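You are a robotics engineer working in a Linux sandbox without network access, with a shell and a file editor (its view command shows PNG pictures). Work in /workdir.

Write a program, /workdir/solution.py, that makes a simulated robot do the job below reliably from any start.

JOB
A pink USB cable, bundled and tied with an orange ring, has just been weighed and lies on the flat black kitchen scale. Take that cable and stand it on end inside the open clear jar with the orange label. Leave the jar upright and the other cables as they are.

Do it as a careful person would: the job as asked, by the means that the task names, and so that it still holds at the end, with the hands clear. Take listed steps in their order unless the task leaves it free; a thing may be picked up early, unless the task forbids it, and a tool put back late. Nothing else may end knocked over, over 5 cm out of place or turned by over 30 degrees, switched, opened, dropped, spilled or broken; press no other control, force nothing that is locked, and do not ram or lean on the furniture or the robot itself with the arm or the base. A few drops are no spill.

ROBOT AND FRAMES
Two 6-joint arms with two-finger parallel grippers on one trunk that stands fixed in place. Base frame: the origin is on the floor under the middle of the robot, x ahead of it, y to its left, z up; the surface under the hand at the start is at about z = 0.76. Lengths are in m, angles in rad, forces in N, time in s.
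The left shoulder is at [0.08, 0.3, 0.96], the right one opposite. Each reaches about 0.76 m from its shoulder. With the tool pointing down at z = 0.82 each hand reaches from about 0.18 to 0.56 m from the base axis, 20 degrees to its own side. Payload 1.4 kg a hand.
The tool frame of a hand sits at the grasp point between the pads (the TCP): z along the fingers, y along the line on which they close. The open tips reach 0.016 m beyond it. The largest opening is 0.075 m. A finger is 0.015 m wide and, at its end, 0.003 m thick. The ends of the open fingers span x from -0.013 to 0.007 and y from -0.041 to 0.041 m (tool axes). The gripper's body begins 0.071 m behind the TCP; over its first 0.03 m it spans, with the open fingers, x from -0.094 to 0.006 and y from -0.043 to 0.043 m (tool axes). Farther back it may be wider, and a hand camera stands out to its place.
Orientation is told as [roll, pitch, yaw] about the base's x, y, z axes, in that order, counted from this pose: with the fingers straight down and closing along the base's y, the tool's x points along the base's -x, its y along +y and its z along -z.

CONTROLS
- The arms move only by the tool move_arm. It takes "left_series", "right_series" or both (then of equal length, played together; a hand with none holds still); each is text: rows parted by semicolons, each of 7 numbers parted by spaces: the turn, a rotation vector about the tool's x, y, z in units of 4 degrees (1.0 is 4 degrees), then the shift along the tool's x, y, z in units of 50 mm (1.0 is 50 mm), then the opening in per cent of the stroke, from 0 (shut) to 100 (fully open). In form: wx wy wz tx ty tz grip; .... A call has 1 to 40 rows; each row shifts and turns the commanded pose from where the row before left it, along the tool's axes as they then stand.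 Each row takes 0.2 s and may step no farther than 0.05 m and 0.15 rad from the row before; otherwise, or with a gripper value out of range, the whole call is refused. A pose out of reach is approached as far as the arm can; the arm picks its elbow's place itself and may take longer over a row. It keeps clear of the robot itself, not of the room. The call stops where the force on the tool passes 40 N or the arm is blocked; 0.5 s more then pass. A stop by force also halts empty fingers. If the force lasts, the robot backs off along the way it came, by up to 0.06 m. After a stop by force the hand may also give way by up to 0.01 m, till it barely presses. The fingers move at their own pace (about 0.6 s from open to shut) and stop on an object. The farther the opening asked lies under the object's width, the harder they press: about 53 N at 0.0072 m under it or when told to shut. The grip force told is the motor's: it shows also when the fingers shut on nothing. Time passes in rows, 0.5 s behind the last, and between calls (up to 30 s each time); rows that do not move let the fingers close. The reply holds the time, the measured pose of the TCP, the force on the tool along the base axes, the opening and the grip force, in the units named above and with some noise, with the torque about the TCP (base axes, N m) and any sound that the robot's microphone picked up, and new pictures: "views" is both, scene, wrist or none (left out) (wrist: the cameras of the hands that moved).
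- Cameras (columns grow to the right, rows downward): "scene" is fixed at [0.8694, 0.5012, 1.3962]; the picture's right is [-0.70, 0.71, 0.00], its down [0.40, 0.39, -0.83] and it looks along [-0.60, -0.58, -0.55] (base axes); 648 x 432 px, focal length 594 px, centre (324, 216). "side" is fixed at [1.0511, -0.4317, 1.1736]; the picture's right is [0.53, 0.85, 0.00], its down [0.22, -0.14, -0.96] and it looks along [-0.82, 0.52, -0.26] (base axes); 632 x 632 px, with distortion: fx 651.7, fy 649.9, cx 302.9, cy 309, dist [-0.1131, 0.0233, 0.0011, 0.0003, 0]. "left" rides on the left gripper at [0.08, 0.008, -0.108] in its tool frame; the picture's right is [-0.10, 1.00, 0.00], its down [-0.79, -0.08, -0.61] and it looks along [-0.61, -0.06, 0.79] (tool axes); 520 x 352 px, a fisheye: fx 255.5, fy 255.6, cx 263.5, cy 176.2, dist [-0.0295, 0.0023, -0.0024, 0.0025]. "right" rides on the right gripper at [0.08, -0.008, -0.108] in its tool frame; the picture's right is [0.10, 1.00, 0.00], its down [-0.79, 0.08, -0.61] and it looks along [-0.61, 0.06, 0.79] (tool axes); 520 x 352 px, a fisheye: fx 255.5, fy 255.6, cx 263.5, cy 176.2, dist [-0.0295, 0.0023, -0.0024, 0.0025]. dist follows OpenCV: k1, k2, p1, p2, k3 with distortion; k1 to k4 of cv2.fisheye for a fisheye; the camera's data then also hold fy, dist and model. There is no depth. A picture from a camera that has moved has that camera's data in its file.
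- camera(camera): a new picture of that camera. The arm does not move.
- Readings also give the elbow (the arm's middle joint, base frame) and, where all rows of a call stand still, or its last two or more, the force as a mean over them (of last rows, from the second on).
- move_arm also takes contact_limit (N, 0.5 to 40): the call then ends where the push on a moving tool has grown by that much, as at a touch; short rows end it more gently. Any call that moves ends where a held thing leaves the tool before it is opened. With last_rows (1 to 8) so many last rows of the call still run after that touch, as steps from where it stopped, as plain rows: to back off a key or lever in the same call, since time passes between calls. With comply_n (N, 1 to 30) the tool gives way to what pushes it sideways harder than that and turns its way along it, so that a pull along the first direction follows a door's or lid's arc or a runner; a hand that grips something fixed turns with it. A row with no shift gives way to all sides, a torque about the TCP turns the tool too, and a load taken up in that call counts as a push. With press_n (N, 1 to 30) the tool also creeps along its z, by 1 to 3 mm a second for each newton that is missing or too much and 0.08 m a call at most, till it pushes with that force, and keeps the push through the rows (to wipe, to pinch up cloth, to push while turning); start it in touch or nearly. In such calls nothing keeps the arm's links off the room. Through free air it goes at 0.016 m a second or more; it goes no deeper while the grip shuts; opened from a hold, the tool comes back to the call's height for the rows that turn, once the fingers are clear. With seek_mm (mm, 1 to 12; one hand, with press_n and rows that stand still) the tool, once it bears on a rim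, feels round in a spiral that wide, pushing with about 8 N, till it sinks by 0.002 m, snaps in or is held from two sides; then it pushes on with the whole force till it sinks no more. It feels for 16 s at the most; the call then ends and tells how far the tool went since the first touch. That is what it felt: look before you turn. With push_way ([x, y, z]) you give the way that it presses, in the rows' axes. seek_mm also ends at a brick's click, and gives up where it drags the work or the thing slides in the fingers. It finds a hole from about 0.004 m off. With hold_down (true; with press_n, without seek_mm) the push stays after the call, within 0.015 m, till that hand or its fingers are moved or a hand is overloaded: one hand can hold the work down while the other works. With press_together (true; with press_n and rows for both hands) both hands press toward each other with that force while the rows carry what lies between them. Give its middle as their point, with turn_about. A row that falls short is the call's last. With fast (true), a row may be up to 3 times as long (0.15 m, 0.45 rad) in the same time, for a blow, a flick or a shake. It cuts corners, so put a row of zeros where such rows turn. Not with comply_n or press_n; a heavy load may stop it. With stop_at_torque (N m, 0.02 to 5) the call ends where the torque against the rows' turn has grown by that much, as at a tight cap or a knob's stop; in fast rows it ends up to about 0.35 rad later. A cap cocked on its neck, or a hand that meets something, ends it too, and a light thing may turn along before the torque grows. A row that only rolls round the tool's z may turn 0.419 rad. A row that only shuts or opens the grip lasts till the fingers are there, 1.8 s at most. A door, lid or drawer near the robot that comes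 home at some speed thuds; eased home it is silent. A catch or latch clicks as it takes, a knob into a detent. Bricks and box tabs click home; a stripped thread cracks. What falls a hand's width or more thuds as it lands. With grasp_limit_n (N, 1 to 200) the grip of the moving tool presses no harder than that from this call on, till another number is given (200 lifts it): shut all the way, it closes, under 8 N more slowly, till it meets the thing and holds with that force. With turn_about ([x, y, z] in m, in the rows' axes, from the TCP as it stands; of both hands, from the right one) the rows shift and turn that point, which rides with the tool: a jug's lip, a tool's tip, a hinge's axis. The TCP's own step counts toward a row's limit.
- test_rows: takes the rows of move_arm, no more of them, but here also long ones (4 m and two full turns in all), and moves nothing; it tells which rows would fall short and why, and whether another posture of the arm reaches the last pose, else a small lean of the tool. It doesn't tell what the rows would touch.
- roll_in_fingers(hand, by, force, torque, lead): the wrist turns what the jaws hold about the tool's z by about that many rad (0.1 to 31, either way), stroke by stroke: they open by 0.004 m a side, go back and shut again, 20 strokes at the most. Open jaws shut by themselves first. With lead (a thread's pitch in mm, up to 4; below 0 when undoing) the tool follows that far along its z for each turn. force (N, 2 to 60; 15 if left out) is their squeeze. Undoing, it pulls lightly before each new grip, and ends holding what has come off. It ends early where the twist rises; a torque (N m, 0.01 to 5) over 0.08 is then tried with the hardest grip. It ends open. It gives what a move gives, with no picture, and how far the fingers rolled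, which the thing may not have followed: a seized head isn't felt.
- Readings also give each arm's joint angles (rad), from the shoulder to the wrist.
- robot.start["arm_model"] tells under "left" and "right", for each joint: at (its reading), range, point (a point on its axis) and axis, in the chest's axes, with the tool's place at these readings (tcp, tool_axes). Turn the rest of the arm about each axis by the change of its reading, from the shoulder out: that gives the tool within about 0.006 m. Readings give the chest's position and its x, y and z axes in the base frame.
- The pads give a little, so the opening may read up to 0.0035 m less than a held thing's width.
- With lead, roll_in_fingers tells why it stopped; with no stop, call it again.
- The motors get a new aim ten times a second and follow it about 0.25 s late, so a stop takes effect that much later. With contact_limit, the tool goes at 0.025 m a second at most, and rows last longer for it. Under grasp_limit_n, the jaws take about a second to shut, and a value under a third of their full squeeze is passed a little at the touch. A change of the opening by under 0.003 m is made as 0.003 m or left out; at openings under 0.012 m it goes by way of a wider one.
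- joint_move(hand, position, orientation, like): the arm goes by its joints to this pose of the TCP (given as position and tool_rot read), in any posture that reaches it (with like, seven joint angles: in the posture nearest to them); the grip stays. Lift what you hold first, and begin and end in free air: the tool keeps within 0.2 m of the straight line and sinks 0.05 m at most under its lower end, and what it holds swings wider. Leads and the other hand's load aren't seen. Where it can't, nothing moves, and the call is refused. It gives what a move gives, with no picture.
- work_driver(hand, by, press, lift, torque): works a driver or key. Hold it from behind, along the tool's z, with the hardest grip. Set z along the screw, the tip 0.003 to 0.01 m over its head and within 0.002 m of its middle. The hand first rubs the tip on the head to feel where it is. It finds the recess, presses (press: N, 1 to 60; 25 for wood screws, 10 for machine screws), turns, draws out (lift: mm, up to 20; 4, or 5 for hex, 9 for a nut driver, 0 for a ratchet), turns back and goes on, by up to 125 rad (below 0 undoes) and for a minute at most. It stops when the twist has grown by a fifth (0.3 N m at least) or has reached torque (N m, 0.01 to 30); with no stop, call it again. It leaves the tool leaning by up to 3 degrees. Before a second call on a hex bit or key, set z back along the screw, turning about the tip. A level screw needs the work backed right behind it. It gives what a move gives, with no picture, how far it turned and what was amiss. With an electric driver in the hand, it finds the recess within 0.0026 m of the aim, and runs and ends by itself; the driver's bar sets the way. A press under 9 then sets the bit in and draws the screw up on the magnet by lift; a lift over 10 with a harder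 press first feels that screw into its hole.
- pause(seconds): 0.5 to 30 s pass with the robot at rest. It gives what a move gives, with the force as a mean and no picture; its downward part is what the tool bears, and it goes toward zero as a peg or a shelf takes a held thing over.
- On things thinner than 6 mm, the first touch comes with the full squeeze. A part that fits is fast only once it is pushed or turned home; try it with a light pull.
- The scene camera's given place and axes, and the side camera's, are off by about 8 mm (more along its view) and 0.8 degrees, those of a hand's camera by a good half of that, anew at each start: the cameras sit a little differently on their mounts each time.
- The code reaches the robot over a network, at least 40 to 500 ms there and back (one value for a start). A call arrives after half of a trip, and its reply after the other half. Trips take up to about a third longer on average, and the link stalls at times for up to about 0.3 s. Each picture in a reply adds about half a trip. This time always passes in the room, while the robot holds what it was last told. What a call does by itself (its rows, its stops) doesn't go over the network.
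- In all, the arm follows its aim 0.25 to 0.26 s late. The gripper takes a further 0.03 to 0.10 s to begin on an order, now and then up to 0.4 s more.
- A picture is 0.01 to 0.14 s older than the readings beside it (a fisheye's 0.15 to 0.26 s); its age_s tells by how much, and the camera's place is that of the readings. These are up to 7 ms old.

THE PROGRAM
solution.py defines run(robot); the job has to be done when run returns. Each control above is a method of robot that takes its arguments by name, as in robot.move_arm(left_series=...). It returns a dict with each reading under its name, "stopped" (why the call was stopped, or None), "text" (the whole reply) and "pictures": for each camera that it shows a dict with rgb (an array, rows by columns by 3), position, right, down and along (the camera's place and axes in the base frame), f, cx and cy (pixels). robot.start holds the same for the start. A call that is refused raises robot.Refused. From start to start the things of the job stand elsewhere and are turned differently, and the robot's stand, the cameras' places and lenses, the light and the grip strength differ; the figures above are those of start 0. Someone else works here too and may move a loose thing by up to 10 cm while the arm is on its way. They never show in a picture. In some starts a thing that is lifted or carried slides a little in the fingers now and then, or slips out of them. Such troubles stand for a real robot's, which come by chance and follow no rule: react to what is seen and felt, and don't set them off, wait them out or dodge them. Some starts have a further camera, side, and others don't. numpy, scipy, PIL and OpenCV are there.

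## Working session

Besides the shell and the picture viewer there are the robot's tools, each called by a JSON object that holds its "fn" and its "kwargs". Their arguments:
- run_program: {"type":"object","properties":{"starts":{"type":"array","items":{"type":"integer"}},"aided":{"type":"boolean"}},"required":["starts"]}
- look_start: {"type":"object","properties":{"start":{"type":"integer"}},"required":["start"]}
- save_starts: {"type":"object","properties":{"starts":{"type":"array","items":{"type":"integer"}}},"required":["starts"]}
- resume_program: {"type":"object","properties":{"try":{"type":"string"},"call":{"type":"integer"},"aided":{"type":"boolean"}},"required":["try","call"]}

Start 0 reads:
time: 0.0
left_position: [0.3982, 0.3008, 0.8852]
left_tool_rot: [-0.007, -0.007, 0.0]
left_force: [0.5, 0.2, -0.3]
left_ft_torque: [-0.01, -0.02, 0.03]
left_finger_gap: 0.075
left_finger_force: 0.0
left_joint angles: [-0.005, 0.466, 0.0, 1.627, 1.044, 1.564, -0.005]
left_elbow: [0.1981, 0.3009, 1.1959]
right_position: [0.3933, -0.302, 0.8845]
right_tool_rot: [0.0, 0.014, 0.0]
right_force: [-0.1, -0.5, 0.1]
right_ft_torque: [0.01, -0.04, 0.01]
right_finger_gap: 0.075
right_finger_force: 0.1
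right_joint angles: [-0.005, 0.468, 0.0, 1.632, 1.056, 1.571, -0.005]
right_elbow: [0.1989, -0.3012, 1.1961]
chest position: [0.0, 0.0, 0.9601]
chest axes: [[1.0, 0.0, 0.0], [0.0, 1.0, 0.0], [0.0, 0.0, 1.0]]
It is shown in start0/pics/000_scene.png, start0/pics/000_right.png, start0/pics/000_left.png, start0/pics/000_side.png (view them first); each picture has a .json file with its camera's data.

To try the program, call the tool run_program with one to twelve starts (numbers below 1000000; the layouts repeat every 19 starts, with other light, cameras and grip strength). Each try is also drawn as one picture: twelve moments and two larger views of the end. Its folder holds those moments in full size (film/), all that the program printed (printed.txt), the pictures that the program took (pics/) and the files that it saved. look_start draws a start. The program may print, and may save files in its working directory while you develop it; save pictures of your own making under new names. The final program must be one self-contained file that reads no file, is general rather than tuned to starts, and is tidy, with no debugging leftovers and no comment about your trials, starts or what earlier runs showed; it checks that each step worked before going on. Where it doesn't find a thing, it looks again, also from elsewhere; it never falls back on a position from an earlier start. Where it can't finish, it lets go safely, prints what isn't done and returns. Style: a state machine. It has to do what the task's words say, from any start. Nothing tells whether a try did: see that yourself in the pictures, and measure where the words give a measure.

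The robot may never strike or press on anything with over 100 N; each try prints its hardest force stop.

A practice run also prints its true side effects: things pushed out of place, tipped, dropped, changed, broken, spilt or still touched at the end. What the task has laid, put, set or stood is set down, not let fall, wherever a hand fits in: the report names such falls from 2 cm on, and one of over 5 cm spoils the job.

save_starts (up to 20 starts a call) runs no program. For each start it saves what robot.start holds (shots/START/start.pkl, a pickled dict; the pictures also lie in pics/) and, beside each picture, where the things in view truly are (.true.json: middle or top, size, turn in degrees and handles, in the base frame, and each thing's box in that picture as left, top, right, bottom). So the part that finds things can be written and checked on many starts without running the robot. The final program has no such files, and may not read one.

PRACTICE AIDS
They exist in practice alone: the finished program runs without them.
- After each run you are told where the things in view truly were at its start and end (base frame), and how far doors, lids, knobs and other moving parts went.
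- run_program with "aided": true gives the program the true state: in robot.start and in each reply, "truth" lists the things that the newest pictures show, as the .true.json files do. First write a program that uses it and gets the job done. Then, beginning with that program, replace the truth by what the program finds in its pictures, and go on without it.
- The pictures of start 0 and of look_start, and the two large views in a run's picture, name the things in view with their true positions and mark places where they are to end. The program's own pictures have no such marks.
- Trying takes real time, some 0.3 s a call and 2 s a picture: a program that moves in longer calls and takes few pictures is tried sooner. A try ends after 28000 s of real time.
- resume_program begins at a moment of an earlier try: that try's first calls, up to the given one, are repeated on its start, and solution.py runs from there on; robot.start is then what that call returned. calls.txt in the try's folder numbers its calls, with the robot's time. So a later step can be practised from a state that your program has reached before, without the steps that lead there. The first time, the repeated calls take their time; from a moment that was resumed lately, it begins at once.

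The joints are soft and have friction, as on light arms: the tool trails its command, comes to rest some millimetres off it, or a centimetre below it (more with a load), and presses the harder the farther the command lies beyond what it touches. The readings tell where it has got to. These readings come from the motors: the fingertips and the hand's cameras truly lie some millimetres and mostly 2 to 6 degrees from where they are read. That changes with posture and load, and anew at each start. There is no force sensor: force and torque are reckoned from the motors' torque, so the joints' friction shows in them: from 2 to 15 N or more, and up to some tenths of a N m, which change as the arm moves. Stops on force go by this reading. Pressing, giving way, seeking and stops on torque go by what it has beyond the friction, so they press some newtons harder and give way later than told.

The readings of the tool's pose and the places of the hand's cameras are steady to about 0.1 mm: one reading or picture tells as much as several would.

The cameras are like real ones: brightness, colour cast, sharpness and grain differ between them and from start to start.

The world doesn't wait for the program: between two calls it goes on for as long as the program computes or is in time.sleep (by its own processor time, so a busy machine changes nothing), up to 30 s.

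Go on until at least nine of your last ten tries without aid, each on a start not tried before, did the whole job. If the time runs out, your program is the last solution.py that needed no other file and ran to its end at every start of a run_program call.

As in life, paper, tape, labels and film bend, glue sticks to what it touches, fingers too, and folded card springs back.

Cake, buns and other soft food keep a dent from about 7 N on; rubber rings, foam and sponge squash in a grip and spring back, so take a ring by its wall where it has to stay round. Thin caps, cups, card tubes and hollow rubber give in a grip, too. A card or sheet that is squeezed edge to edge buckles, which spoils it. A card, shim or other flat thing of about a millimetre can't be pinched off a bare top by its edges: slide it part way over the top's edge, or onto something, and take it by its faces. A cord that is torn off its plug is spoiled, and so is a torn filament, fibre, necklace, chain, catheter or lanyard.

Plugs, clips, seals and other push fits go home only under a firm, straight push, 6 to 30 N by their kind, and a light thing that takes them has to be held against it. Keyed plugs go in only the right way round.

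```bash
cd /workdir; ls -laR . | head -50; cat start0/pics/*.json; nproc; free -g; python3 -c "import cv2, scipy, numpy; print(cv2.__version__, scipy.__version__, numpy.__version__)"
```

```text
.:
total 16
drwxr-xr-x  4 agent agent 4096 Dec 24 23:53 .
drwxr-xr-x 22 root  root  4096 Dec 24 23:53 ..
drwxr-xr-x  2 agent agent 4096 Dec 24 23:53 pics
drwxr-xr-x  3 agent agent 4096 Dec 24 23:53 start0

./pics:
total 8
drwxr-xr-x 2 agent agent 4096 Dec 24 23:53 .
drwxr-xr-x 4 agent agent 4096 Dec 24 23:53 ..

./start0:
total 12
drwxr-xr-x 3 agent agent 4096 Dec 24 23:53 .
drwxr-xr-x 4 agent agent 4096 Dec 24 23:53 ..
drwxr-xr-x 2 agent agent 4096 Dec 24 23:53 pics

./start0/pics:
total 1480
drwxr-xr-x 2 agent agent   4096 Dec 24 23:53 .
drwxr-xr-x 3 agent agent   4096 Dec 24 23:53 ..
-rw-r--r-- 1 agent agent    275 Jan  1  1970 000_left.json
-rw-r--r-- 1 agent agent 299449 Jan  1  1970 000_left.png
-rw-r--r-- 1 agent agent    275 Jan  1  1970 000_right.json
-rw-r--r-- 1 agent agent 280626 Jan  1  1970 000_right.png
-rw-r--r-- 1 agent agent    198 Jan  1  1970 000_scene.json
-rw-r--r-- 1 agent agent 422997 Jan  1  1970 000_scene.png
-rw-r--r-- 1 agent agent    276 Jan  1  1970 000_side.json
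-rw-r--r-- 1 agent agent 477804 Jan  1  1970 000_side.png
{"position": [0.3175, 0.309, 0.9939], "right": [0.0987, 0.9951, -0.0051], "down": [0.7817, -0.0744, 0.6191], "along": [0.6158, -0.065, -0.7852], "f": 255.5, "cx": 263.5, "cy": 176.2, "fy": 255.6, "dist": [-0.0295, 0.0023, -0.0024, 0.0025], "model": "fisheye", "age_s": 0.223}{"position": [0.3151, -0.3094, 0.9927], "right": [-0.096, 0.9954, 0.0024], "down": [0.7945, 0.0751, 0.6026], "along": [0.5996, 0.0597, -0.7981], "f": 255.5, "cx": 263.5, "cy": 176.2, "fy": 255.6, "dist": [-0.0295, 0.0023, -0.0024, 0.0025], "model": "fisheye", "age_s": 0.235}{"position": [0.8694, 0.5012, 1.3962], "right": [-0.6994, 0.7147, 0.0], "down": [0.3959, 0.3874, -0.8326], "along": [-0.5951, -0.5823, -0.5539], "f": 593.5, "cx": 324.0, "cy": 216.0, "age_s": 0.023}{"position": [1.0511, -0.4317, 1.1736], "right": [0.5345, 0.8452, 0.0], "down": [0.2227, -0.1408, -0.9647], "along": [-0.8153, 0.5156, -0.2635], "f": 651.7, "cx": 302.9, "cy": 309.0, "fy": 649.9, "dist": [-0.1131, 0.0233, 0.0011, 0.0003, 0], "model": "radial", "age_s": 0.018}2
               total        used        free      shared  buff/cache   available
Mem:               3           0           3           0           0           3
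Swap:              0           0           0
4.12.0 1.16.1 2.3.5
```

View /workdir/start0/pics/000_scene.png

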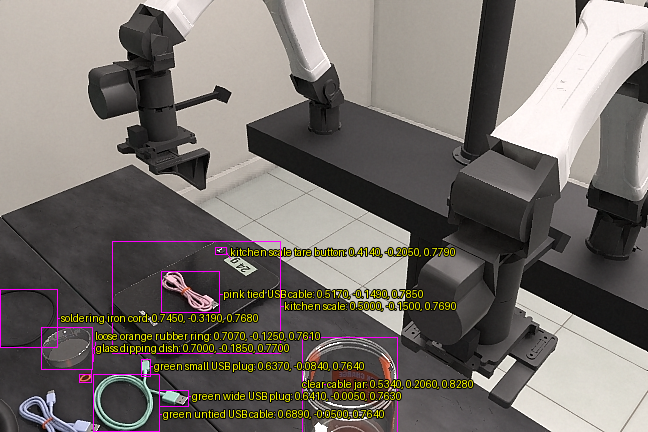

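View /workdir/start0/pics/000_side.png

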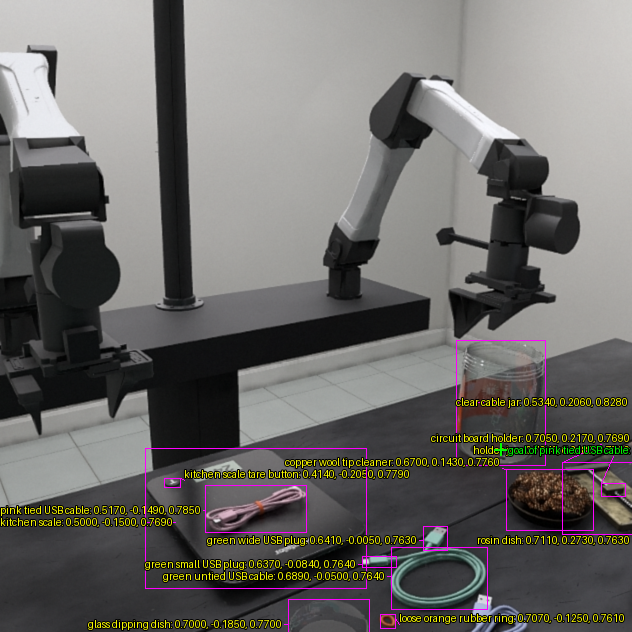

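View /workdir/start0/pics/000_left.png

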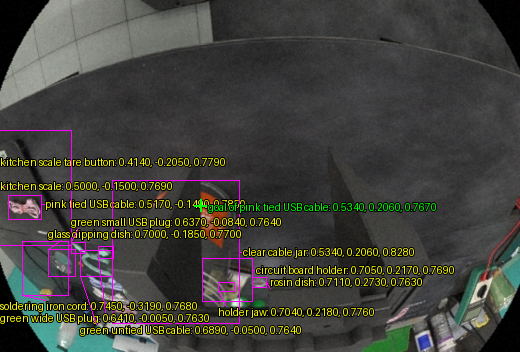

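View /workdir/start0/pics/000_right.png

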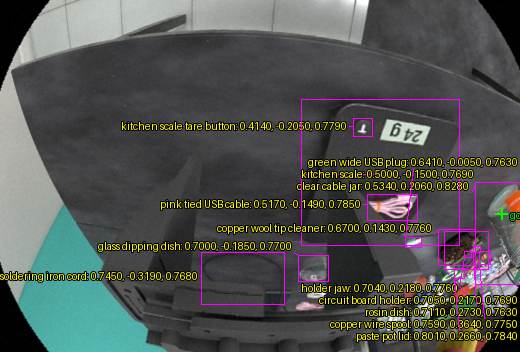

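{"fn": "save_starts", "kwargs": {"starts": [0,1,2,3,4,5,6,7,8,9,10,11,12,13,14,15,16,17,18]}}

```text
shots/0: start.pkl, pics/000_scene.true.json, pics/000_right.true.json, pics/000_left.true.json, pics/000_side.true.json
shots/1: start.pkl, pics/000_scene.true.json, pics/000_right.true.json, pics/000_left.true.json, pics/000_side.true.json
shots/2: start.pkl, pics/000_scene.true.json, pics/000_right.true.json, pics/000_left.true.json, pics/000_side.true.json
shots/3: start.pkl, pics/000_scene.true.json, pics/000_right.true.json, pics/000_left.true.json, pics/000_side.true.json
shots/4: start.pkl, pics/000_scene.true.json, pics/000_right.true.json, pics/000_left.true.json, pics/000_side.true.json
shots/5: start.pkl, pics/000_scene.true.json, pics/000_right.true.json, pics/000_left.true.json, pics/000_side.true.json
shots/6: start.pkl, pics/000_scene.true.json, pics/000_right.true.json, pics/000_left.true.json, pics/000_side.true.json
shots/7: start.pkl, pics/000_scene.true.json, pics/000_right.true.json, pics/000_left.true.json, pics/000_side.true.json
shots/8: start.pkl, pics/000_scene.true.json, pics/000_right.true.json, pics/000_left.true.json, pics/000_side.true.json
shots/9: start.pkl, pics/000_scene.true.json, pics/000_right.true.json, pics/000_left.true.json, pics/000_side.true.json
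shots/10: start.pkl, pics/000_scene.true.json, pics/000_right.true.json, pics/000_left.true.json, pics/000_side.true.json
shots/11: start.pkl, pics/000_scene.true.json, pics/000_right.true.json, pics/000_left.true.json, pics/000_side.true.json
shots/12: start.pkl, pics/000_scene.true.json, pics/000_right.true.json, pics/000_left.true.json, pics/000_side.true.json
shots/13: start.pkl, pics/000_scene.true.json, pics/000_right.true.json, pics/000_left.true.json, pics/000_side.true.json
shots/14: start.pkl, pics/000_scene.true.json, pics/000_right.true.json, pics/000_left.true.json, pics/000_side.true.json
shots/15: start.pkl, pics/000_scene.true.json, pics/000_right.true.json, pics/000_left.true.json, pics/000_side.true.json
shots/16: start.pkl, pics/000_scene.true.json, pics/000_right.true.json, pics/000_left.true.json, pics/000_side.true.json
shots/17: start.pkl, pics/000_scene.true.json, pics/000_right.true.json, pics/000_left.true.json, pics/000_side.true.json
shots/18: start.pkl, pics/000_scene.true.json, pics/000_right.true.json, pics/000_left.true.json, pics/000_side.true.json
```

```bash
cd /workdir; ls shots/0 shots/0/pics; cat shots/0/pics/000_scene.true.json; echo; python3 -c "
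import pickle
d=pickle.load(open('shots/0/start.pkl','rb'))
for k,v in d.items():
    if k=='pictures':
        for c,p in v.items(): print(c,{a:(b.shape if hasattr(b,'shape') and b.size>10 else b) for a,b in p.items()})
    else: print(k,repr(v))
"
```

```text
shots/0:
pics
start.pkl

shots/0/pics:
000_left.json
000_left.png
000_left.true.json
000_right.json
000_right.png
000_right.true.json
000_scene.json
000_scene.png
000_scene.true.json
000_side.json
000_side.png
000_side.true.json
{"time_s": 0.0, "things": [{"name": "pink tied USB cable", "centre": [0.517, -0.149, 0.785], "size": [0.117, 0.038, 0.013], "yaw": -90.0, "tilt": 0, "foot_top_z": [0.778, 0.791], "box": [161, 271, 219, 312]}, {"name": "clear cable jar", "centre": [0.534, 0.206, 0.828], "size": [0.104, 0.104, 0.137], "yaw": -128.0, "tilt": 0, "foot_top_z": [0.76, 0.897], "box": [302, 337, 397, 432]}, {"name": "kitchen scale tare button", "centre": [0.414, -0.205, 0.779], "handles": [[0.414, -0.205, 0.781]], "moves": "slides", "axis": [0.0, 0.0, -1.0], "now": -0.0, "shut_open": [0.0, 0.002], "box": [215, 247, 226, 254]}, {"name": "kitchen scale", "centre": [0.5, -0.15, 0.769], "size": [0.17, 0.22, 0.018], "yaw": -90.0, "tilt": 0, "foot_top_z": [0.76, 0.778], "box": [112, 241, 280, 353]}, {"name": "copper wool tip cleaner", "centre": [0.67, 0.143, 0.776], "size": [0.094, 0.094, 0.032], "yaw": -90.0, "tilt": 0, "foot_top_z": [0.76, 0.792]}, {"name": "holder jaw", "centre": [0.704, 0.218, 0.776], "handles": [[0.704, 0.218, 0.78]], "moves": "slides", "axis": [0.92, -0.38, 0.0], "now": -0.0, "shut_open": [0.0, 0.03]}, {"name": "circuit board holder", "centre": [0.705, 0.217, 0.769], "size": [0.062, 0.115, 0.018], "yaw": -112.0, "tilt": 0, "foot_top_z": [0.76, 0.778]}, {"name": "rosin dish", "centre": [0.711, 0.273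, 0.763], "size": [0.024, 0.024, 0.006], "yaw": -90.0, "tilt": 0, "foot_top_z": [0.76, 0.766]}, {"name": "glass dipping dish", "centre": [0.7, -0.185, 0.77], "size": [0.066, 0.063, 0.02], "yaw": -90.0, "tilt": 0, "foot_top_z": [0.76, 0.78], "box": [41, 327, 92, 369]}, {"name": "green small USB plug", "centre": [0.637, -0.084, 0.764], "size": [0.025, 0.01, 0.006], "yaw": -122.0, "tilt": 6, "foot_top_z": [0.759, 0.768], "box": [141, 359, 150, 376]}, {"name": "soldering iron cord", "centre": [0.745, -0.319, 0.768], "corners": [[0.875, -0.335, 0.78], [0.8, -0.24, 0.799], [0.672, -0.292, 0.762], [0.712, -0.386, 0.762]], "top_z": 0.8, "box": [0, 289, 57, 347]}, {"name": "loose orange rubber ring", "centre": [0.707, -0.125, 0.761], "corners": [[0.713, -0.126, 0.761], [0.706, -0.12, 0.761], [0.7, -0.125, 0.761], [0.706, -0.131, 0.761]], "top_z": 0.761, "box": [79, 374, 91, 382]}, {"name": "copper wire spool", "centre": [0.759, 0.364, 0.775], "size": [0.027, 0.027, 0.018], "yaw": -90.0, "tilt": 0, "foot_top_z": [0.766, 0.784]}, {"name": "green wide USB plug", "centre": [0.641, -0.005, 0.763], "size": [0.032, 0.015, 0.007], "yaw": 114.0, "tilt": 0, "foot_top_z": [0.76, 0.767], "box": [159, 390, 188, 406]}, {"name": "green untied USB cable", "centre": [0.689, -0.05, 0.764], "corners": [[0.724, -0.053, 0.765], [0.694, 0.0, 0.765], [0.65, -0.027, 0.763], [0.687, -0.098, 0.762]], "top_z": 0.77, "box": [93, 374, 159, 431]}, {"name": "paste pot lid", "centre": [0.801, 0.266, 0.784], "size": [0.03, 0.03, 0.011], "yaw": -90.0, "tilt": 0, "foot_top_z": [0.778, 0.789]}]}
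stopped None
text 'time: 0.0\nleft_position: [0.3982, 0.3008, 0.8852]\nleft_tool_rot: [-0.007, -0.007, 0.0]\nleft_force: [0.5, 0.2, -0.3]\nleft_ft_torque: [-0.01, -0.02, 0.03]\nleft_finger_gap: 0.075\nleft_finger_force: 0.0\nleft_joint angles: [-0.005, 0.466, 0.0, 1.627, 1.044, 1.564, -0.005]\nleft_elbow: [0.1981, 0.3009, 1.1959]\nright_position: [0.3933, -0.302, 0.8845]\nright_tool_rot: [0.0, 0.014, 0.0]\nright_force: [-0.1, -0.5, 0.1]\nright_ft_torque: [0.01, -0.04, 0.01]\nright_finger_gap: 0.075\nright_finger_force: 0.1\nright_joint angles: [-0.005, 0.468, 0.0, 1.632, 1.056, 1.571, -0.005]\nright_elbow: [0.1989, -0.3012, 1.1961]\nchest position: [0.0, 0.0, 0.9601]\nchest axes: [[1.0, 0.0, 0.0], [0.0, 1.0, 0.0], [0.0, 0.0, 1.0]]'
time 0.0
left_position [0.3982, 0.3008, 0.8852]
left_tool_rot [-0.007, -0.007, 0.0]
left_force [0.5, 0.2, -0.3]
left_ft_torque [-0.01, -0.02, 0.03]
left_finger_gap 0.075
left_finger_force 0.0
left_joint angles [-0.005, 0.466, 0.0, 1.627, 1.044, 1.564, -0.005]
left_elbow [0.1981, 0.3009, 1.1959]
right_position [0.3933, -0.302, 0.8845]
right_tool_rot [0.0, 0.014, 0.0]
right_force [-0.1, -0.5, 0.1]
right_ft_torque [0.01, -0.04, 0.01]
right_finger_gap 0.075
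right_finger_force 0.1
right_joint angles [-0.005, 0.468, 0.0, 1.632, 1.056, 1.571, -0.005]
right_elbow [0.1989, -0.3012, 1.1961]
chest position [0.0, 0.0, 0.9601]
chest axes [[1.0, 0.0, 0.0], [0.0, 1.0, 0.0], [0.0, 0.0, 1.0]]
scene {'position': array([0.8694, 0.5012, 1.3962]), 'right': array([-0.6994,  0.7147,  0.    ]), 'down': array([ 0.3959,  0.3874, -0.8326]), 'along': array([-0.5951, -0.5823, -0.5539]), 'f': 593.5, 'cx': 324.0, 'cy': 216.0, 'age_s': 0.023, 'rgb': (432, 648, 3)}
right {'position': array([ 0.3151, -0.3094,  0.9927]), 'right': array([-0.096 ,  0.9954,  0.0024]), 'down': array([0.7945, 0.0751, 0.6026]), 'along': array([ 0.5996,  0.0597, -0.7981]), 'f': 255.5, 'cx': 263.5, 'cy': 176.2, 'fy': 255.6, 'dist': array([-0.0295,  0.0023, -0.0024,  0.0025]), 'model': 'fisheye', 'age_s': 0.235, 'rgb': (352, 520, 3)}
left {'position': array([0.3175, 0.309 , 0.9939]), 'right': array([ 0.0987,  0.9951, -0.0051]), 'down': array([ 0.7817, -0.0744,  0.6191]), 'along': array([ 0.6158, -0.065 , -0.7852]), 'f': 255.5, 'cx': 263.5, 'cy': 176.2, 'fy': 255.6, 'dist': array([-0.0295,  0.0023, -0.0024,  0.0025]), 'model': 'fisheye', 'age_s': 0.223, 'rgb': (352, 520, 3)}
side {'position': array([ 1.0511, -0.4317,  1.1736]), 'right': array([0.5345, 0.8452, 0.    ]), 'down': array([ 0.2227, -0.1408, -0.9647]), 'along': array([-0.8153,  0.5156, -0.2635]), 'f': 651.7, 'cx': 302.9, 'cy': 309.0, 'fy': 649.9, 'dist': array([-0.1131,  0.0233,  0.0011,  0.0003,  0.    ]), 'model': 'radial', 'age_s': 0.018, 'rgb': (632, 632, 3)}
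arm_model {'left': {'at': [-0.00489, 0.46513, 0.0, 1.62682, 1.04318, 1.56469, -0.00506], 'range': [[-2.58309, 3.01942], [-1.53589, 2.05949], [0.0, 0.0], [0.03491, 3.05433], [-1.53589, 1.53589], [0.03491, 3.10669], [-2.05949, 2.05949]], 'point': [[0.06, 0.3, -0.0409], [0.08, 0.3001, 0.0], [0.08, 0.3001, 0.0], [0.1984, 0.3006, 0.236], [0.4408, 0.3018, 0.166], [0.4807, 0.302, 0.0923], [0.4415, 0.3016, 0.0567]], 'axis': [[0.0, 0.0, -1.0], [-0.0048, 1.0, 0.0], [0.0, 0.0, 0.0], [-0.0048, 1.0, 0.0], [-0.0048, 1.0, 0.0], [1.0, 0.0048, 0.0064], [-0.0065, 0.0061, 1.0]], 'slides': [False, False, False, False, False, False, False], 'tcp': [0.3983, 0.3008, -0.0746], 'tool_axes': [[-1.0, 0.0002, -0.0065], [0.0002, 1.0, -0.0061], [0.0065, -0.0061, -1.0]]}, 'right': {'at': [-0.00541, 0.4674, 0.0, 1.63171, 1.05645, 1.57045, -0.00506], 'range': [[-2.58309, 3.01942], [-1.53589, 2.05949], [0.0, 0.0], [0.03491, 3.05433], [-1.53589, 1.53589], [0.03491, 3.10669], [-2.05949, 2.05949]], 'point': [[0.06, -0.3, -0.0409], [0.08, -0.3001, 0.0], [0.08, -0.3001, 0.0], [0.1989, -0.3007, 0.2357], [0.4408, -0.302, 0.164], [0.4792, -0.3022, 0.0895], [0.4392, -0.302, 0.0547]], 'axis': [[0.0, 0.0, 1.0], [0.0054, 1.0, 0.0], [0.0, 0.0, 0.0], [0.0054, 1.0, 0.0], [0.0054, 1.0, 0.0], [-0.9999, 0.0054, 0.0139], [-0.0139, 0.0005, -0.9999]], 'slides': [False, False, False, False, False, False, False], 'tcp': [0.3934, -0.3019, -0.0756], 'tool_axes': [[-0.9999, 0.0004, 0.0139], [0.0004, 1.0, 0.0005], [-0.0139, 0.0005, -0.9999]]}}
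```

```bash
cd /workdir; python3 -c "
import json,pickle,glob
for s in range(19):
    T={}
    for f in glob.glob(f'shots/{s}/pics/*.true.json'):
        j=json.load(open(f))
        for t in (j if isinstance(j,list) else j.get('things',j)):
            T[t['name']]=t
    d=pickle.load(open(f'shots/{s}/start.pkl','rb'))
    print(s,list(d['pictures']),d['left_position'],d['right_position'],d['pictures']['scene']['position'])
    for n in T:
        if any(w in n for w in ('pink','jar')) or n=='kitchen scale': print('   ',{k:v for k,v in T[n].items() if k!='box'})
"
```

```text
0 ['scene', 'right', 'left', 'side'] [0.3982, 0.3008, 0.8852] [0.3933, -0.302, 0.8845] [0.8694 0.5012 1.3962]
    {'name': 'pink tied USB cable', 'centre': [0.517, -0.149, 0.785], 'size': [0.117, 0.038, 0.013], 'yaw': -90.0, 'tilt': 0, 'foot_top_z': [0.778, 0.791]}
    {'name': 'clear cable jar', 'centre': [0.534, 0.206, 0.828], 'size': [0.104, 0.104, 0.137], 'yaw': -128.0, 'tilt': 0, 'foot_top_z': [0.76, 0.897]}
    {'name': 'kitchen scale', 'centre': [0.5, -0.15, 0.769], 'size': [0.17, 0.22, 0.018], 'yaw': -90.0, 'tilt': 0, 'foot_top_z': [0.76, 0.778]}
1 ['scene', 'right', 'left', 'side'] [0.3984, 0.3008, 0.8852] [0.3963, -0.3012, 0.8844] [0.2883 0.441  1.6416]
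    {'name': 'pink tied USB cable', 'centre': [0.517, -0.149, 0.785], 'size': [0.117, 0.038, 0.013], 'yaw': -90.0, 'tilt': 0, 'foot_top_z': [0.778, 0.791]}
    {'name': 'clear cable jar', 'centre': [0.464, 0.081, 0.828], 'size': [0.104, 0.104, 0.137], 'yaw': -144.0, 'tilt': 0, 'foot_top_z': [0.76, 0.897]}
    {'name': 'kitchen scale', 'centre': [0.5, -0.15, 0.769], 'size': [0.17, 0.22, 0.018], 'yaw': -90.0, 'tilt': 0, 'foot_top_z': [0.76, 0.778]}
2 ['scene', 'right', 'left', 'side'] [0.399, 0.3032, 0.8861] [0.397, -0.3008, 0.8847] [ 0.7673 -0.2957  1.621 ]
    {'name': 'pink tied USB cable', 'centre': [0.567, -0.099, 0.785], 'size': [0.117, 0.038, 0.013], 'yaw': -90.0, 'tilt': 0, 'foot_top_z': [0.778, 0.791]}
    {'name': 'clear cable jar', 'centre': [0.501, 0.216, 0.828], 'size': [0.104, 0.104, 0.137], 'yaw': 102.0, 'tilt': 0, 'foot_top_z': [0.76, 0.897]}
    {'name': 'kitchen scale', 'centre': [0.55, -0.1, 0.769], 'size': [0.17, 0.22, 0.018], 'yaw': -90.0, 'tilt': 0, 'foot_top_z': [0.76, 0.778]}
3 ['scene', 'right', 'left', 'side'] [0.3937, 0.3031, 0.8935] [0.3977, -0.3011, 0.8845] [ 0.5804 -0.4264  1.6121]
    {'name': 'pink tied USB cable', 'centre': [0.467, -0.099, 0.785], 'size': [0.117, 0.038, 0.013], 'yaw': -90.0, 'tilt': 0, 'foot_top_z': [0.778, 0.791]}
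    {'name': 'clear cable jar', 'centre': [0.491, 0.106, 0.828], 'size': [0.104, 0.104, 0.137], 'yaw': -162.0, 'tilt': 0, 'foot_top_z': [0.76, 0.897]}
    {'name': 'kitchen scale', 'centre': [0.45, -0.1, 0.769], 'size': [0.17, 0.22, 0.018], 'yaw': -90.0, 'tilt': 0, 'foot_top_z': [0.76, 0.778]}
4 ['scene', 'right', 'left', 'side'] [0.3983, 0.3032, 0.8853] [0.3958, -0.3031, 0.8842] [ 0.6631 -0.5127  1.5179]
    {'name': 'pink tied USB cable', 'centre': [0.517, -0.149, 0.785], 'size': [0.117, 0.038, 0.013], 'yaw': -90.0, 'tilt': 0, 'foot_top_z': [0.778, 0.791]}
    {'name': 'clear cable jar', 'centre': [0.455, 0.125, 0.828], 'size': [0.104, 0.104, 0.137], 'yaw': 91.0, 'tilt': 0, 'foot_top_z': [0.76, 0.897]}
    {'name': 'kitchen scale', 'centre': [0.5, -0.15, 0.769], 'size': [0.17, 0.22, 0.018], 'yaw': -90.0, 'tilt': 0, 'foot_top_z': [0.76, 0.778]}
5 ['scene', 'right', 'left', 'side'] [0.3982, 0.2995, 0.886] [0.3991, -0.3, 0.8845] [0.965  0.7052 1.6625]
    {'name': 'pink tied USB cable', 'centre': [0.517, -0.149, 0.785], 'size': [0.117, 0.038, 0.013], 'yaw': -90.0, 'tilt': 0, 'foot_top_z': [0.778, 0.791]}
    {'name': 'clear cable jar', 'centre': [0.485, 0.07, 0.828], 'size': [0.104, 0.104, 0.137], 'yaw': -20.0, 'tilt': 0, 'foot_top_z': [0.76, 0.897]}
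    {'name': 'kitchen scale', 'centre': [0.5, -0.15, 0.769], 'size': [0.17, 0.22, 0.018], 'yaw': -90.0, 'tilt': 0, 'foot_top_z': [0.76, 0.778]}
6 ['scene', 'right', 'left', 'side'] [0.3979, 0.2994, 0.8858] [0.3978, -0.3007, 0.8844] [ 0.805  -0.407   1.5313]
    {'name': 'pink tied USB cable', 'centre': [0.517, -0.149, 0.785], 'size': [0.117, 0.038, 0.013], 'yaw': -90.0, 'tilt': 0, 'foot_top_z': [0.778, 0.791]}
    {'name': 'clear cable jar', 'centre': [0.529, 0.198, 0.828], 'size': [0.104, 0.104, 0.137], 'yaw': -89.0, 'tilt': 0, 'foot_top_z': [0.76, 0.897]}
    {'name': 'kitchen scale', 'centre': [0.5, -0.15, 0.769], 'size': [0.17, 0.22, 0.018], 'yaw': -90.0, 'tilt': 0, 'foot_top_z': [0.76, 0.778]}
7 ['scene', 'right', 'left', 'side'] [0.3963, 0.3017, 0.8861] [0.3984, -0.3005, 0.8848] [0.7487 0.3799 1.6182]
    {'name': 'pink tied USB cable', 'centre': [0.517, -0.199, 0.785], 'size': [0.117, 0.038, 0.013], 'yaw': -90.0, 'tilt': 0, 'foot_top_z': [0.778, 0.791]}
    {'name': 'clear cable jar', 'centre': [0.429, 0.026, 0.828], 'size': [0.104, 0.104, 0.137], 'yaw': 82.0, 'tilt': 0, 'foot_top_z': [0.76, 0.897]}
    {'name': 'kitchen scale', 'centre': [0.5, -0.2, 0.769], 'size': [0.17, 0.22, 0.018], 'yaw': -90.0, 'tilt': 0, 'foot_top_z': [0.76, 0.778]}
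8 ['scene', 'right', 'left', 'side'] [0.3971, 0.3001, 0.885] [0.3969, -0.3003, 0.8845] [-0.0509 -0.5173  1.407 ]
    {'name': 'pink tied USB cable', 'centre': [0.517, -0.149, 0.785], 'size': [0.117, 0.038, 0.013], 'yaw': -90.0, 'tilt': 0, 'foot_top_z': [0.778, 0.791]}
    {'name': 'clear cable jar', 'centre': [0.46, 0.197, 0.828], 'size': [0.104, 0.104, 0.137], 'yaw': -113.0, 'tilt': 0, 'foot_top_z': [0.76, 0.897]}
    {'name': 'kitchen scale', 'centre': [0.5, -0.15, 0.769], 'size': [0.17, 0.22, 0.018], 'yaw': -90.0, 'tilt': 0, 'foot_top_z': [0.76, 0.778]}
9 ['scene', 'right', 'left', 'side'] [0.3979, 0.2975, 0.8855] [0.3994, -0.3011, 0.8849] [0.2195 0.6262 1.8982]
    {'name': 'pink tied USB cable', 'centre': [0.567, -0.149, 0.785], 'size': [0.117, 0.038, 0.013], 'yaw': -90.0, 'tilt': 0, 'foot_top_z': [0.778, 0.791]}
    {'name': 'clear cable jar', 'centre': [0.562, 0.04, 0.828], 'size': [0.104, 0.104, 0.137], 'yaw': 65.0, 'tilt': 0, 'foot_top_z': [0.76, 0.897]}
    {'name': 'kitchen scale', 'centre': [0.55, -0.15, 0.769], 'size': [0.17, 0.22, 0.018], 'yaw': -90.0, 'tilt': 0, 'foot_top_z': [0.76, 0.778]}
10 ['scene', 'right', 'left', 'side'] [0.3958, 0.303, 0.8926] [0.3965, -0.2999, 0.8843] [ 0.7333 -0.5291  1.4867]
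    {'name': 'pink tied USB cable', 'centre': [0.567, -0.149, 0.785], 'size': [0.117, 0.038, 0.013], 'yaw': -90.0, 'tilt': 0, 'foot_top_z': [0.778, 0.791]}
    {'name': 'clear cable jar', 'centre': [0.527, 0.22, 0.828], 'size': [0.104, 0.104, 0.137], 'yaw': -173.0, 'tilt': 0, 'foot_top_z': [0.76, 0.897]}
    {'name': 'kitchen scale', 'centre': [0.55, -0.15, 0.769], 'size': [0.17, 0.22, 0.018], 'yaw': -90.0, 'tilt': 0, 'foot_top_z': [0.76, 0.778]}
11 ['scene', 'right', 'left', 'side'] [0.3971, 0.2979, 0.8852] [0.3979, -0.3027, 0.8846] [ 0.2384 -0.4345  1.6028]
    {'name': 'pink tied USB cable', 'centre': [0.567, -0.099, 0.785], 'size': [0.117, 0.038, 0.013], 'yaw': -90.0, 'tilt': 0, 'foot_top_z': [0.778, 0.791]}
    {'name': 'clear cable jar', 'centre': [0.554, 0.16, 0.828], 'size': [0.104, 0.104, 0.137], 'yaw': 104.0, 'tilt': 0, 'foot_top_z': [0.76, 0.897]}
    {'name': 'kitchen scale', 'centre': [0.55, -0.1, 0.769], 'size': [0.17, 0.22, 0.018], 'yaw': -90.0, 'tilt': 0, 'foot_top_z': [0.76, 0.778]}
12 ['scene', 'right', 'left', 'side'] [0.3963, 0.3002, 0.8853] [0.3976, -0.3031, 0.8845] [0.8432 0.2596 1.598 ]
    {'name': 'pink tied USB cable', 'centre': [0.517, -0.149, 0.785], 'size': [0.117, 0.038, 0.013], 'yaw': -90.0, 'tilt': 0, 'foot_top_z': [0.778, 0.791]}
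    {'name': 'clear cable jar', 'centre': [0.526, 0.123, 0.828], 'size': [0.104, 0.104, 0.137], 'yaw': 156.0, 'tilt': 0, 'foot_top_z': [0.76, 0.897]}
    {'name': 'kitchen scale', 'centre': [0.5, -0.15, 0.769], 'size': [0.17, 0.22, 0.018], 'yaw': -90.0, 'tilt': 0, 'foot_top_z': [0.76, 0.778]}
13 ['scene', 'right', 'left', 'side'] [0.3963, 0.3013, 0.887] [0.3975, -0.3005, 0.8849] [ 0.8784 -0.3626  1.4776]
    {'name': 'pink tied USB cable', 'centre': [0.517, -0.099, 0.785], 'size': [0.117, 0.038, 0.013], 'yaw': -90.0, 'tilt': 0, 'foot_top_z': [0.778, 0.791]}
    {'name': 'clear cable jar', 'centre': [0.487, 0.202, 0.828], 'size': [0.104, 0.104, 0.137], 'yaw': 149.0, 'tilt': 0, 'foot_top_z': [0.76, 0.897]}
    {'name': 'kitchen scale', 'centre': [0.5, -0.1, 0.769], 'size': [0.17, 0.22, 0.018], 'yaw': -90.0, 'tilt': 0, 'foot_top_z': [0.76, 0.778]}
14 ['scene', 'right', 'left', 'side'] [0.3998, 0.3005, 0.8857] [0.3979, -0.3005, 0.885] [ 0.8227 -0.2158  1.6398]
    {'name': 'pink tied USB cable', 'centre': [0.567, -0.149, 0.785], 'size': [0.117, 0.038, 0.013], 'yaw': -90.0, 'tilt': 0, 'foot_top_z': [0.778, 0.791]}
    {'name': 'clear cable jar', 'centre': [0.492, 0.204, 0.828], 'size': [0.104, 0.104, 0.137], 'yaw': -59.0, 'tilt': 0, 'foot_top_z': [0.76, 0.897]}
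    {'name': 'kitchen scale', 'centre': [0.55, -0.15, 0.769], 'size': [0.17, 0.22, 0.018], 'yaw': -90.0, 'tilt': 0, 'foot_top_z': [0.76, 0.778]}
15 ['scene', 'right', 'left', 'side'] [0.398, 0.2975, 0.8855] [0.3969, -0.2999, 0.8843] [ 0.9735 -0.1895  1.4663]
    {'name': 'pink tied USB cable', 'centre': [0.517, -0.149, 0.785], 'size': [0.117, 0.038, 0.013], 'yaw': -90.0, 'tilt': 0, 'foot_top_z': [0.778, 0.791]}
    {'name': 'clear cable jar', 'centre': [0.462, 0.138, 0.828], 'size': [0.104, 0.104, 0.137], 'yaw': 111.0, 'tilt': 0, 'foot_top_z': [0.76, 0.897]}
    {'name': 'kitchen scale', 'centre': [0.5, -0.15, 0.769], 'size': [0.17, 0.22, 0.018], 'yaw': -90.0, 'tilt': 0, 'foot_top_z': [0.76, 0.778]}
16 ['scene', 'right', 'left', 'side'] [0.3984, 0.2991, 0.8856] [0.3977, -0.2999, 0.8846] [ 0.7506 -0.2366  1.6464]
    {'name': 'pink tied USB cable', 'centre': [0.517, -0.149, 0.785], 'size': [0.117, 0.038, 0.013], 'yaw': -90.0, 'tilt': 0, 'foot_top_z': [0.778, 0.791]}
    {'name': 'clear cable jar', 'centre': [0.426, 0.137, 0.828], 'size': [0.104, 0.104, 0.137], 'yaw': -122.0, 'tilt': 0, 'foot_top_z': [0.76, 0.897]}
    {'name': 'kitchen scale', 'centre': [0.5, -0.15, 0.769], 'size': [0.17, 0.22, 0.018], 'yaw': -90.0, 'tilt': 0, 'foot_top_z': [0.76, 0.778]}
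17 ['scene', 'right', 'left', 'side'] [0.3976, 0.299, 0.8856] [0.3965, -0.3031, 0.8843] [0.4321 0.5354 1.5881]
    {'name': 'pink tied USB cable', 'centre': [0.467, -0.199, 0.785], 'size': [0.117, 0.038, 0.013], 'yaw': -90.0, 'tilt': 0, 'foot_top_z': [0.778, 0.791]}
    {'name': 'clear cable jar', 'centre': [0.449, 0.021, 0.828], 'size': [0.104, 0.104, 0.137], 'yaw': 70.0, 'tilt': 0, 'foot_top_z': [0.76, 0.897]}
    {'name': 'kitchen scale', 'centre': [0.45, -0.2, 0.769], 'size': [0.17, 0.22, 0.018], 'yaw': -90.0, 'tilt': 0, 'foot_top_z': [0.76, 0.778]}
18 ['scene', 'right', 'left', 'side'] [0.3993, 0.2998, 0.885] [0.3972, -0.3004, 0.8845] [ 0.9927 -0.0716  1.4077]
    {'name': 'pink tied USB cable', 'centre': [0.467, -0.099, 0.785], 'size': [0.117, 0.038, 0.013], 'yaw': -90.0, 'tilt': 0, 'foot_top_z': [0.778, 0.791]}
    {'name': 'clear cable jar', 'centre': [0.437, 0.16, 0.828], 'size': [0.104, 0.104, 0.137], 'yaw': 98.0, 'tilt': 0, 'foot_top_z': [0.76, 0.897]}
    {'name': 'kitchen scale', 'centre': [0.45, -0.1, 0.769], 'size': [0.17, 0.22, 0.018], 'yaw': -90.0, 'tilt': 0, 'foot_top_z': [0.76, 0.778]}
```

```bash
cd /workdir; mkdir -p v; python3 -c "
import pickle,numpy as np,cv2
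for cam in ['scene','side','right','left']:
  for part in range(2):
    ims=[]
    for s in range(part*10,min(19,part*10+10)):
        d=pickle.load(open(f'shots/{s}/start.pkl','rb'))
        im=d['pictures'][cam]['rgb'][:,:,::-1].copy()
        im=cv2.resize(im,(600,400))
        cv2.putText(im,str(s),(5,25),0,0.9,(0,255,255),2)
        ims.append(im)
    while len(ims)<12: ims.append(np.zeros_like(ims[0]))
    cv2.imwrite(f'v/{cam}{part}.png',np.vstack([np.hstack(ims[i*3:i*3+3]) for i in range(4)]))
"
```

```text
(no output)
```

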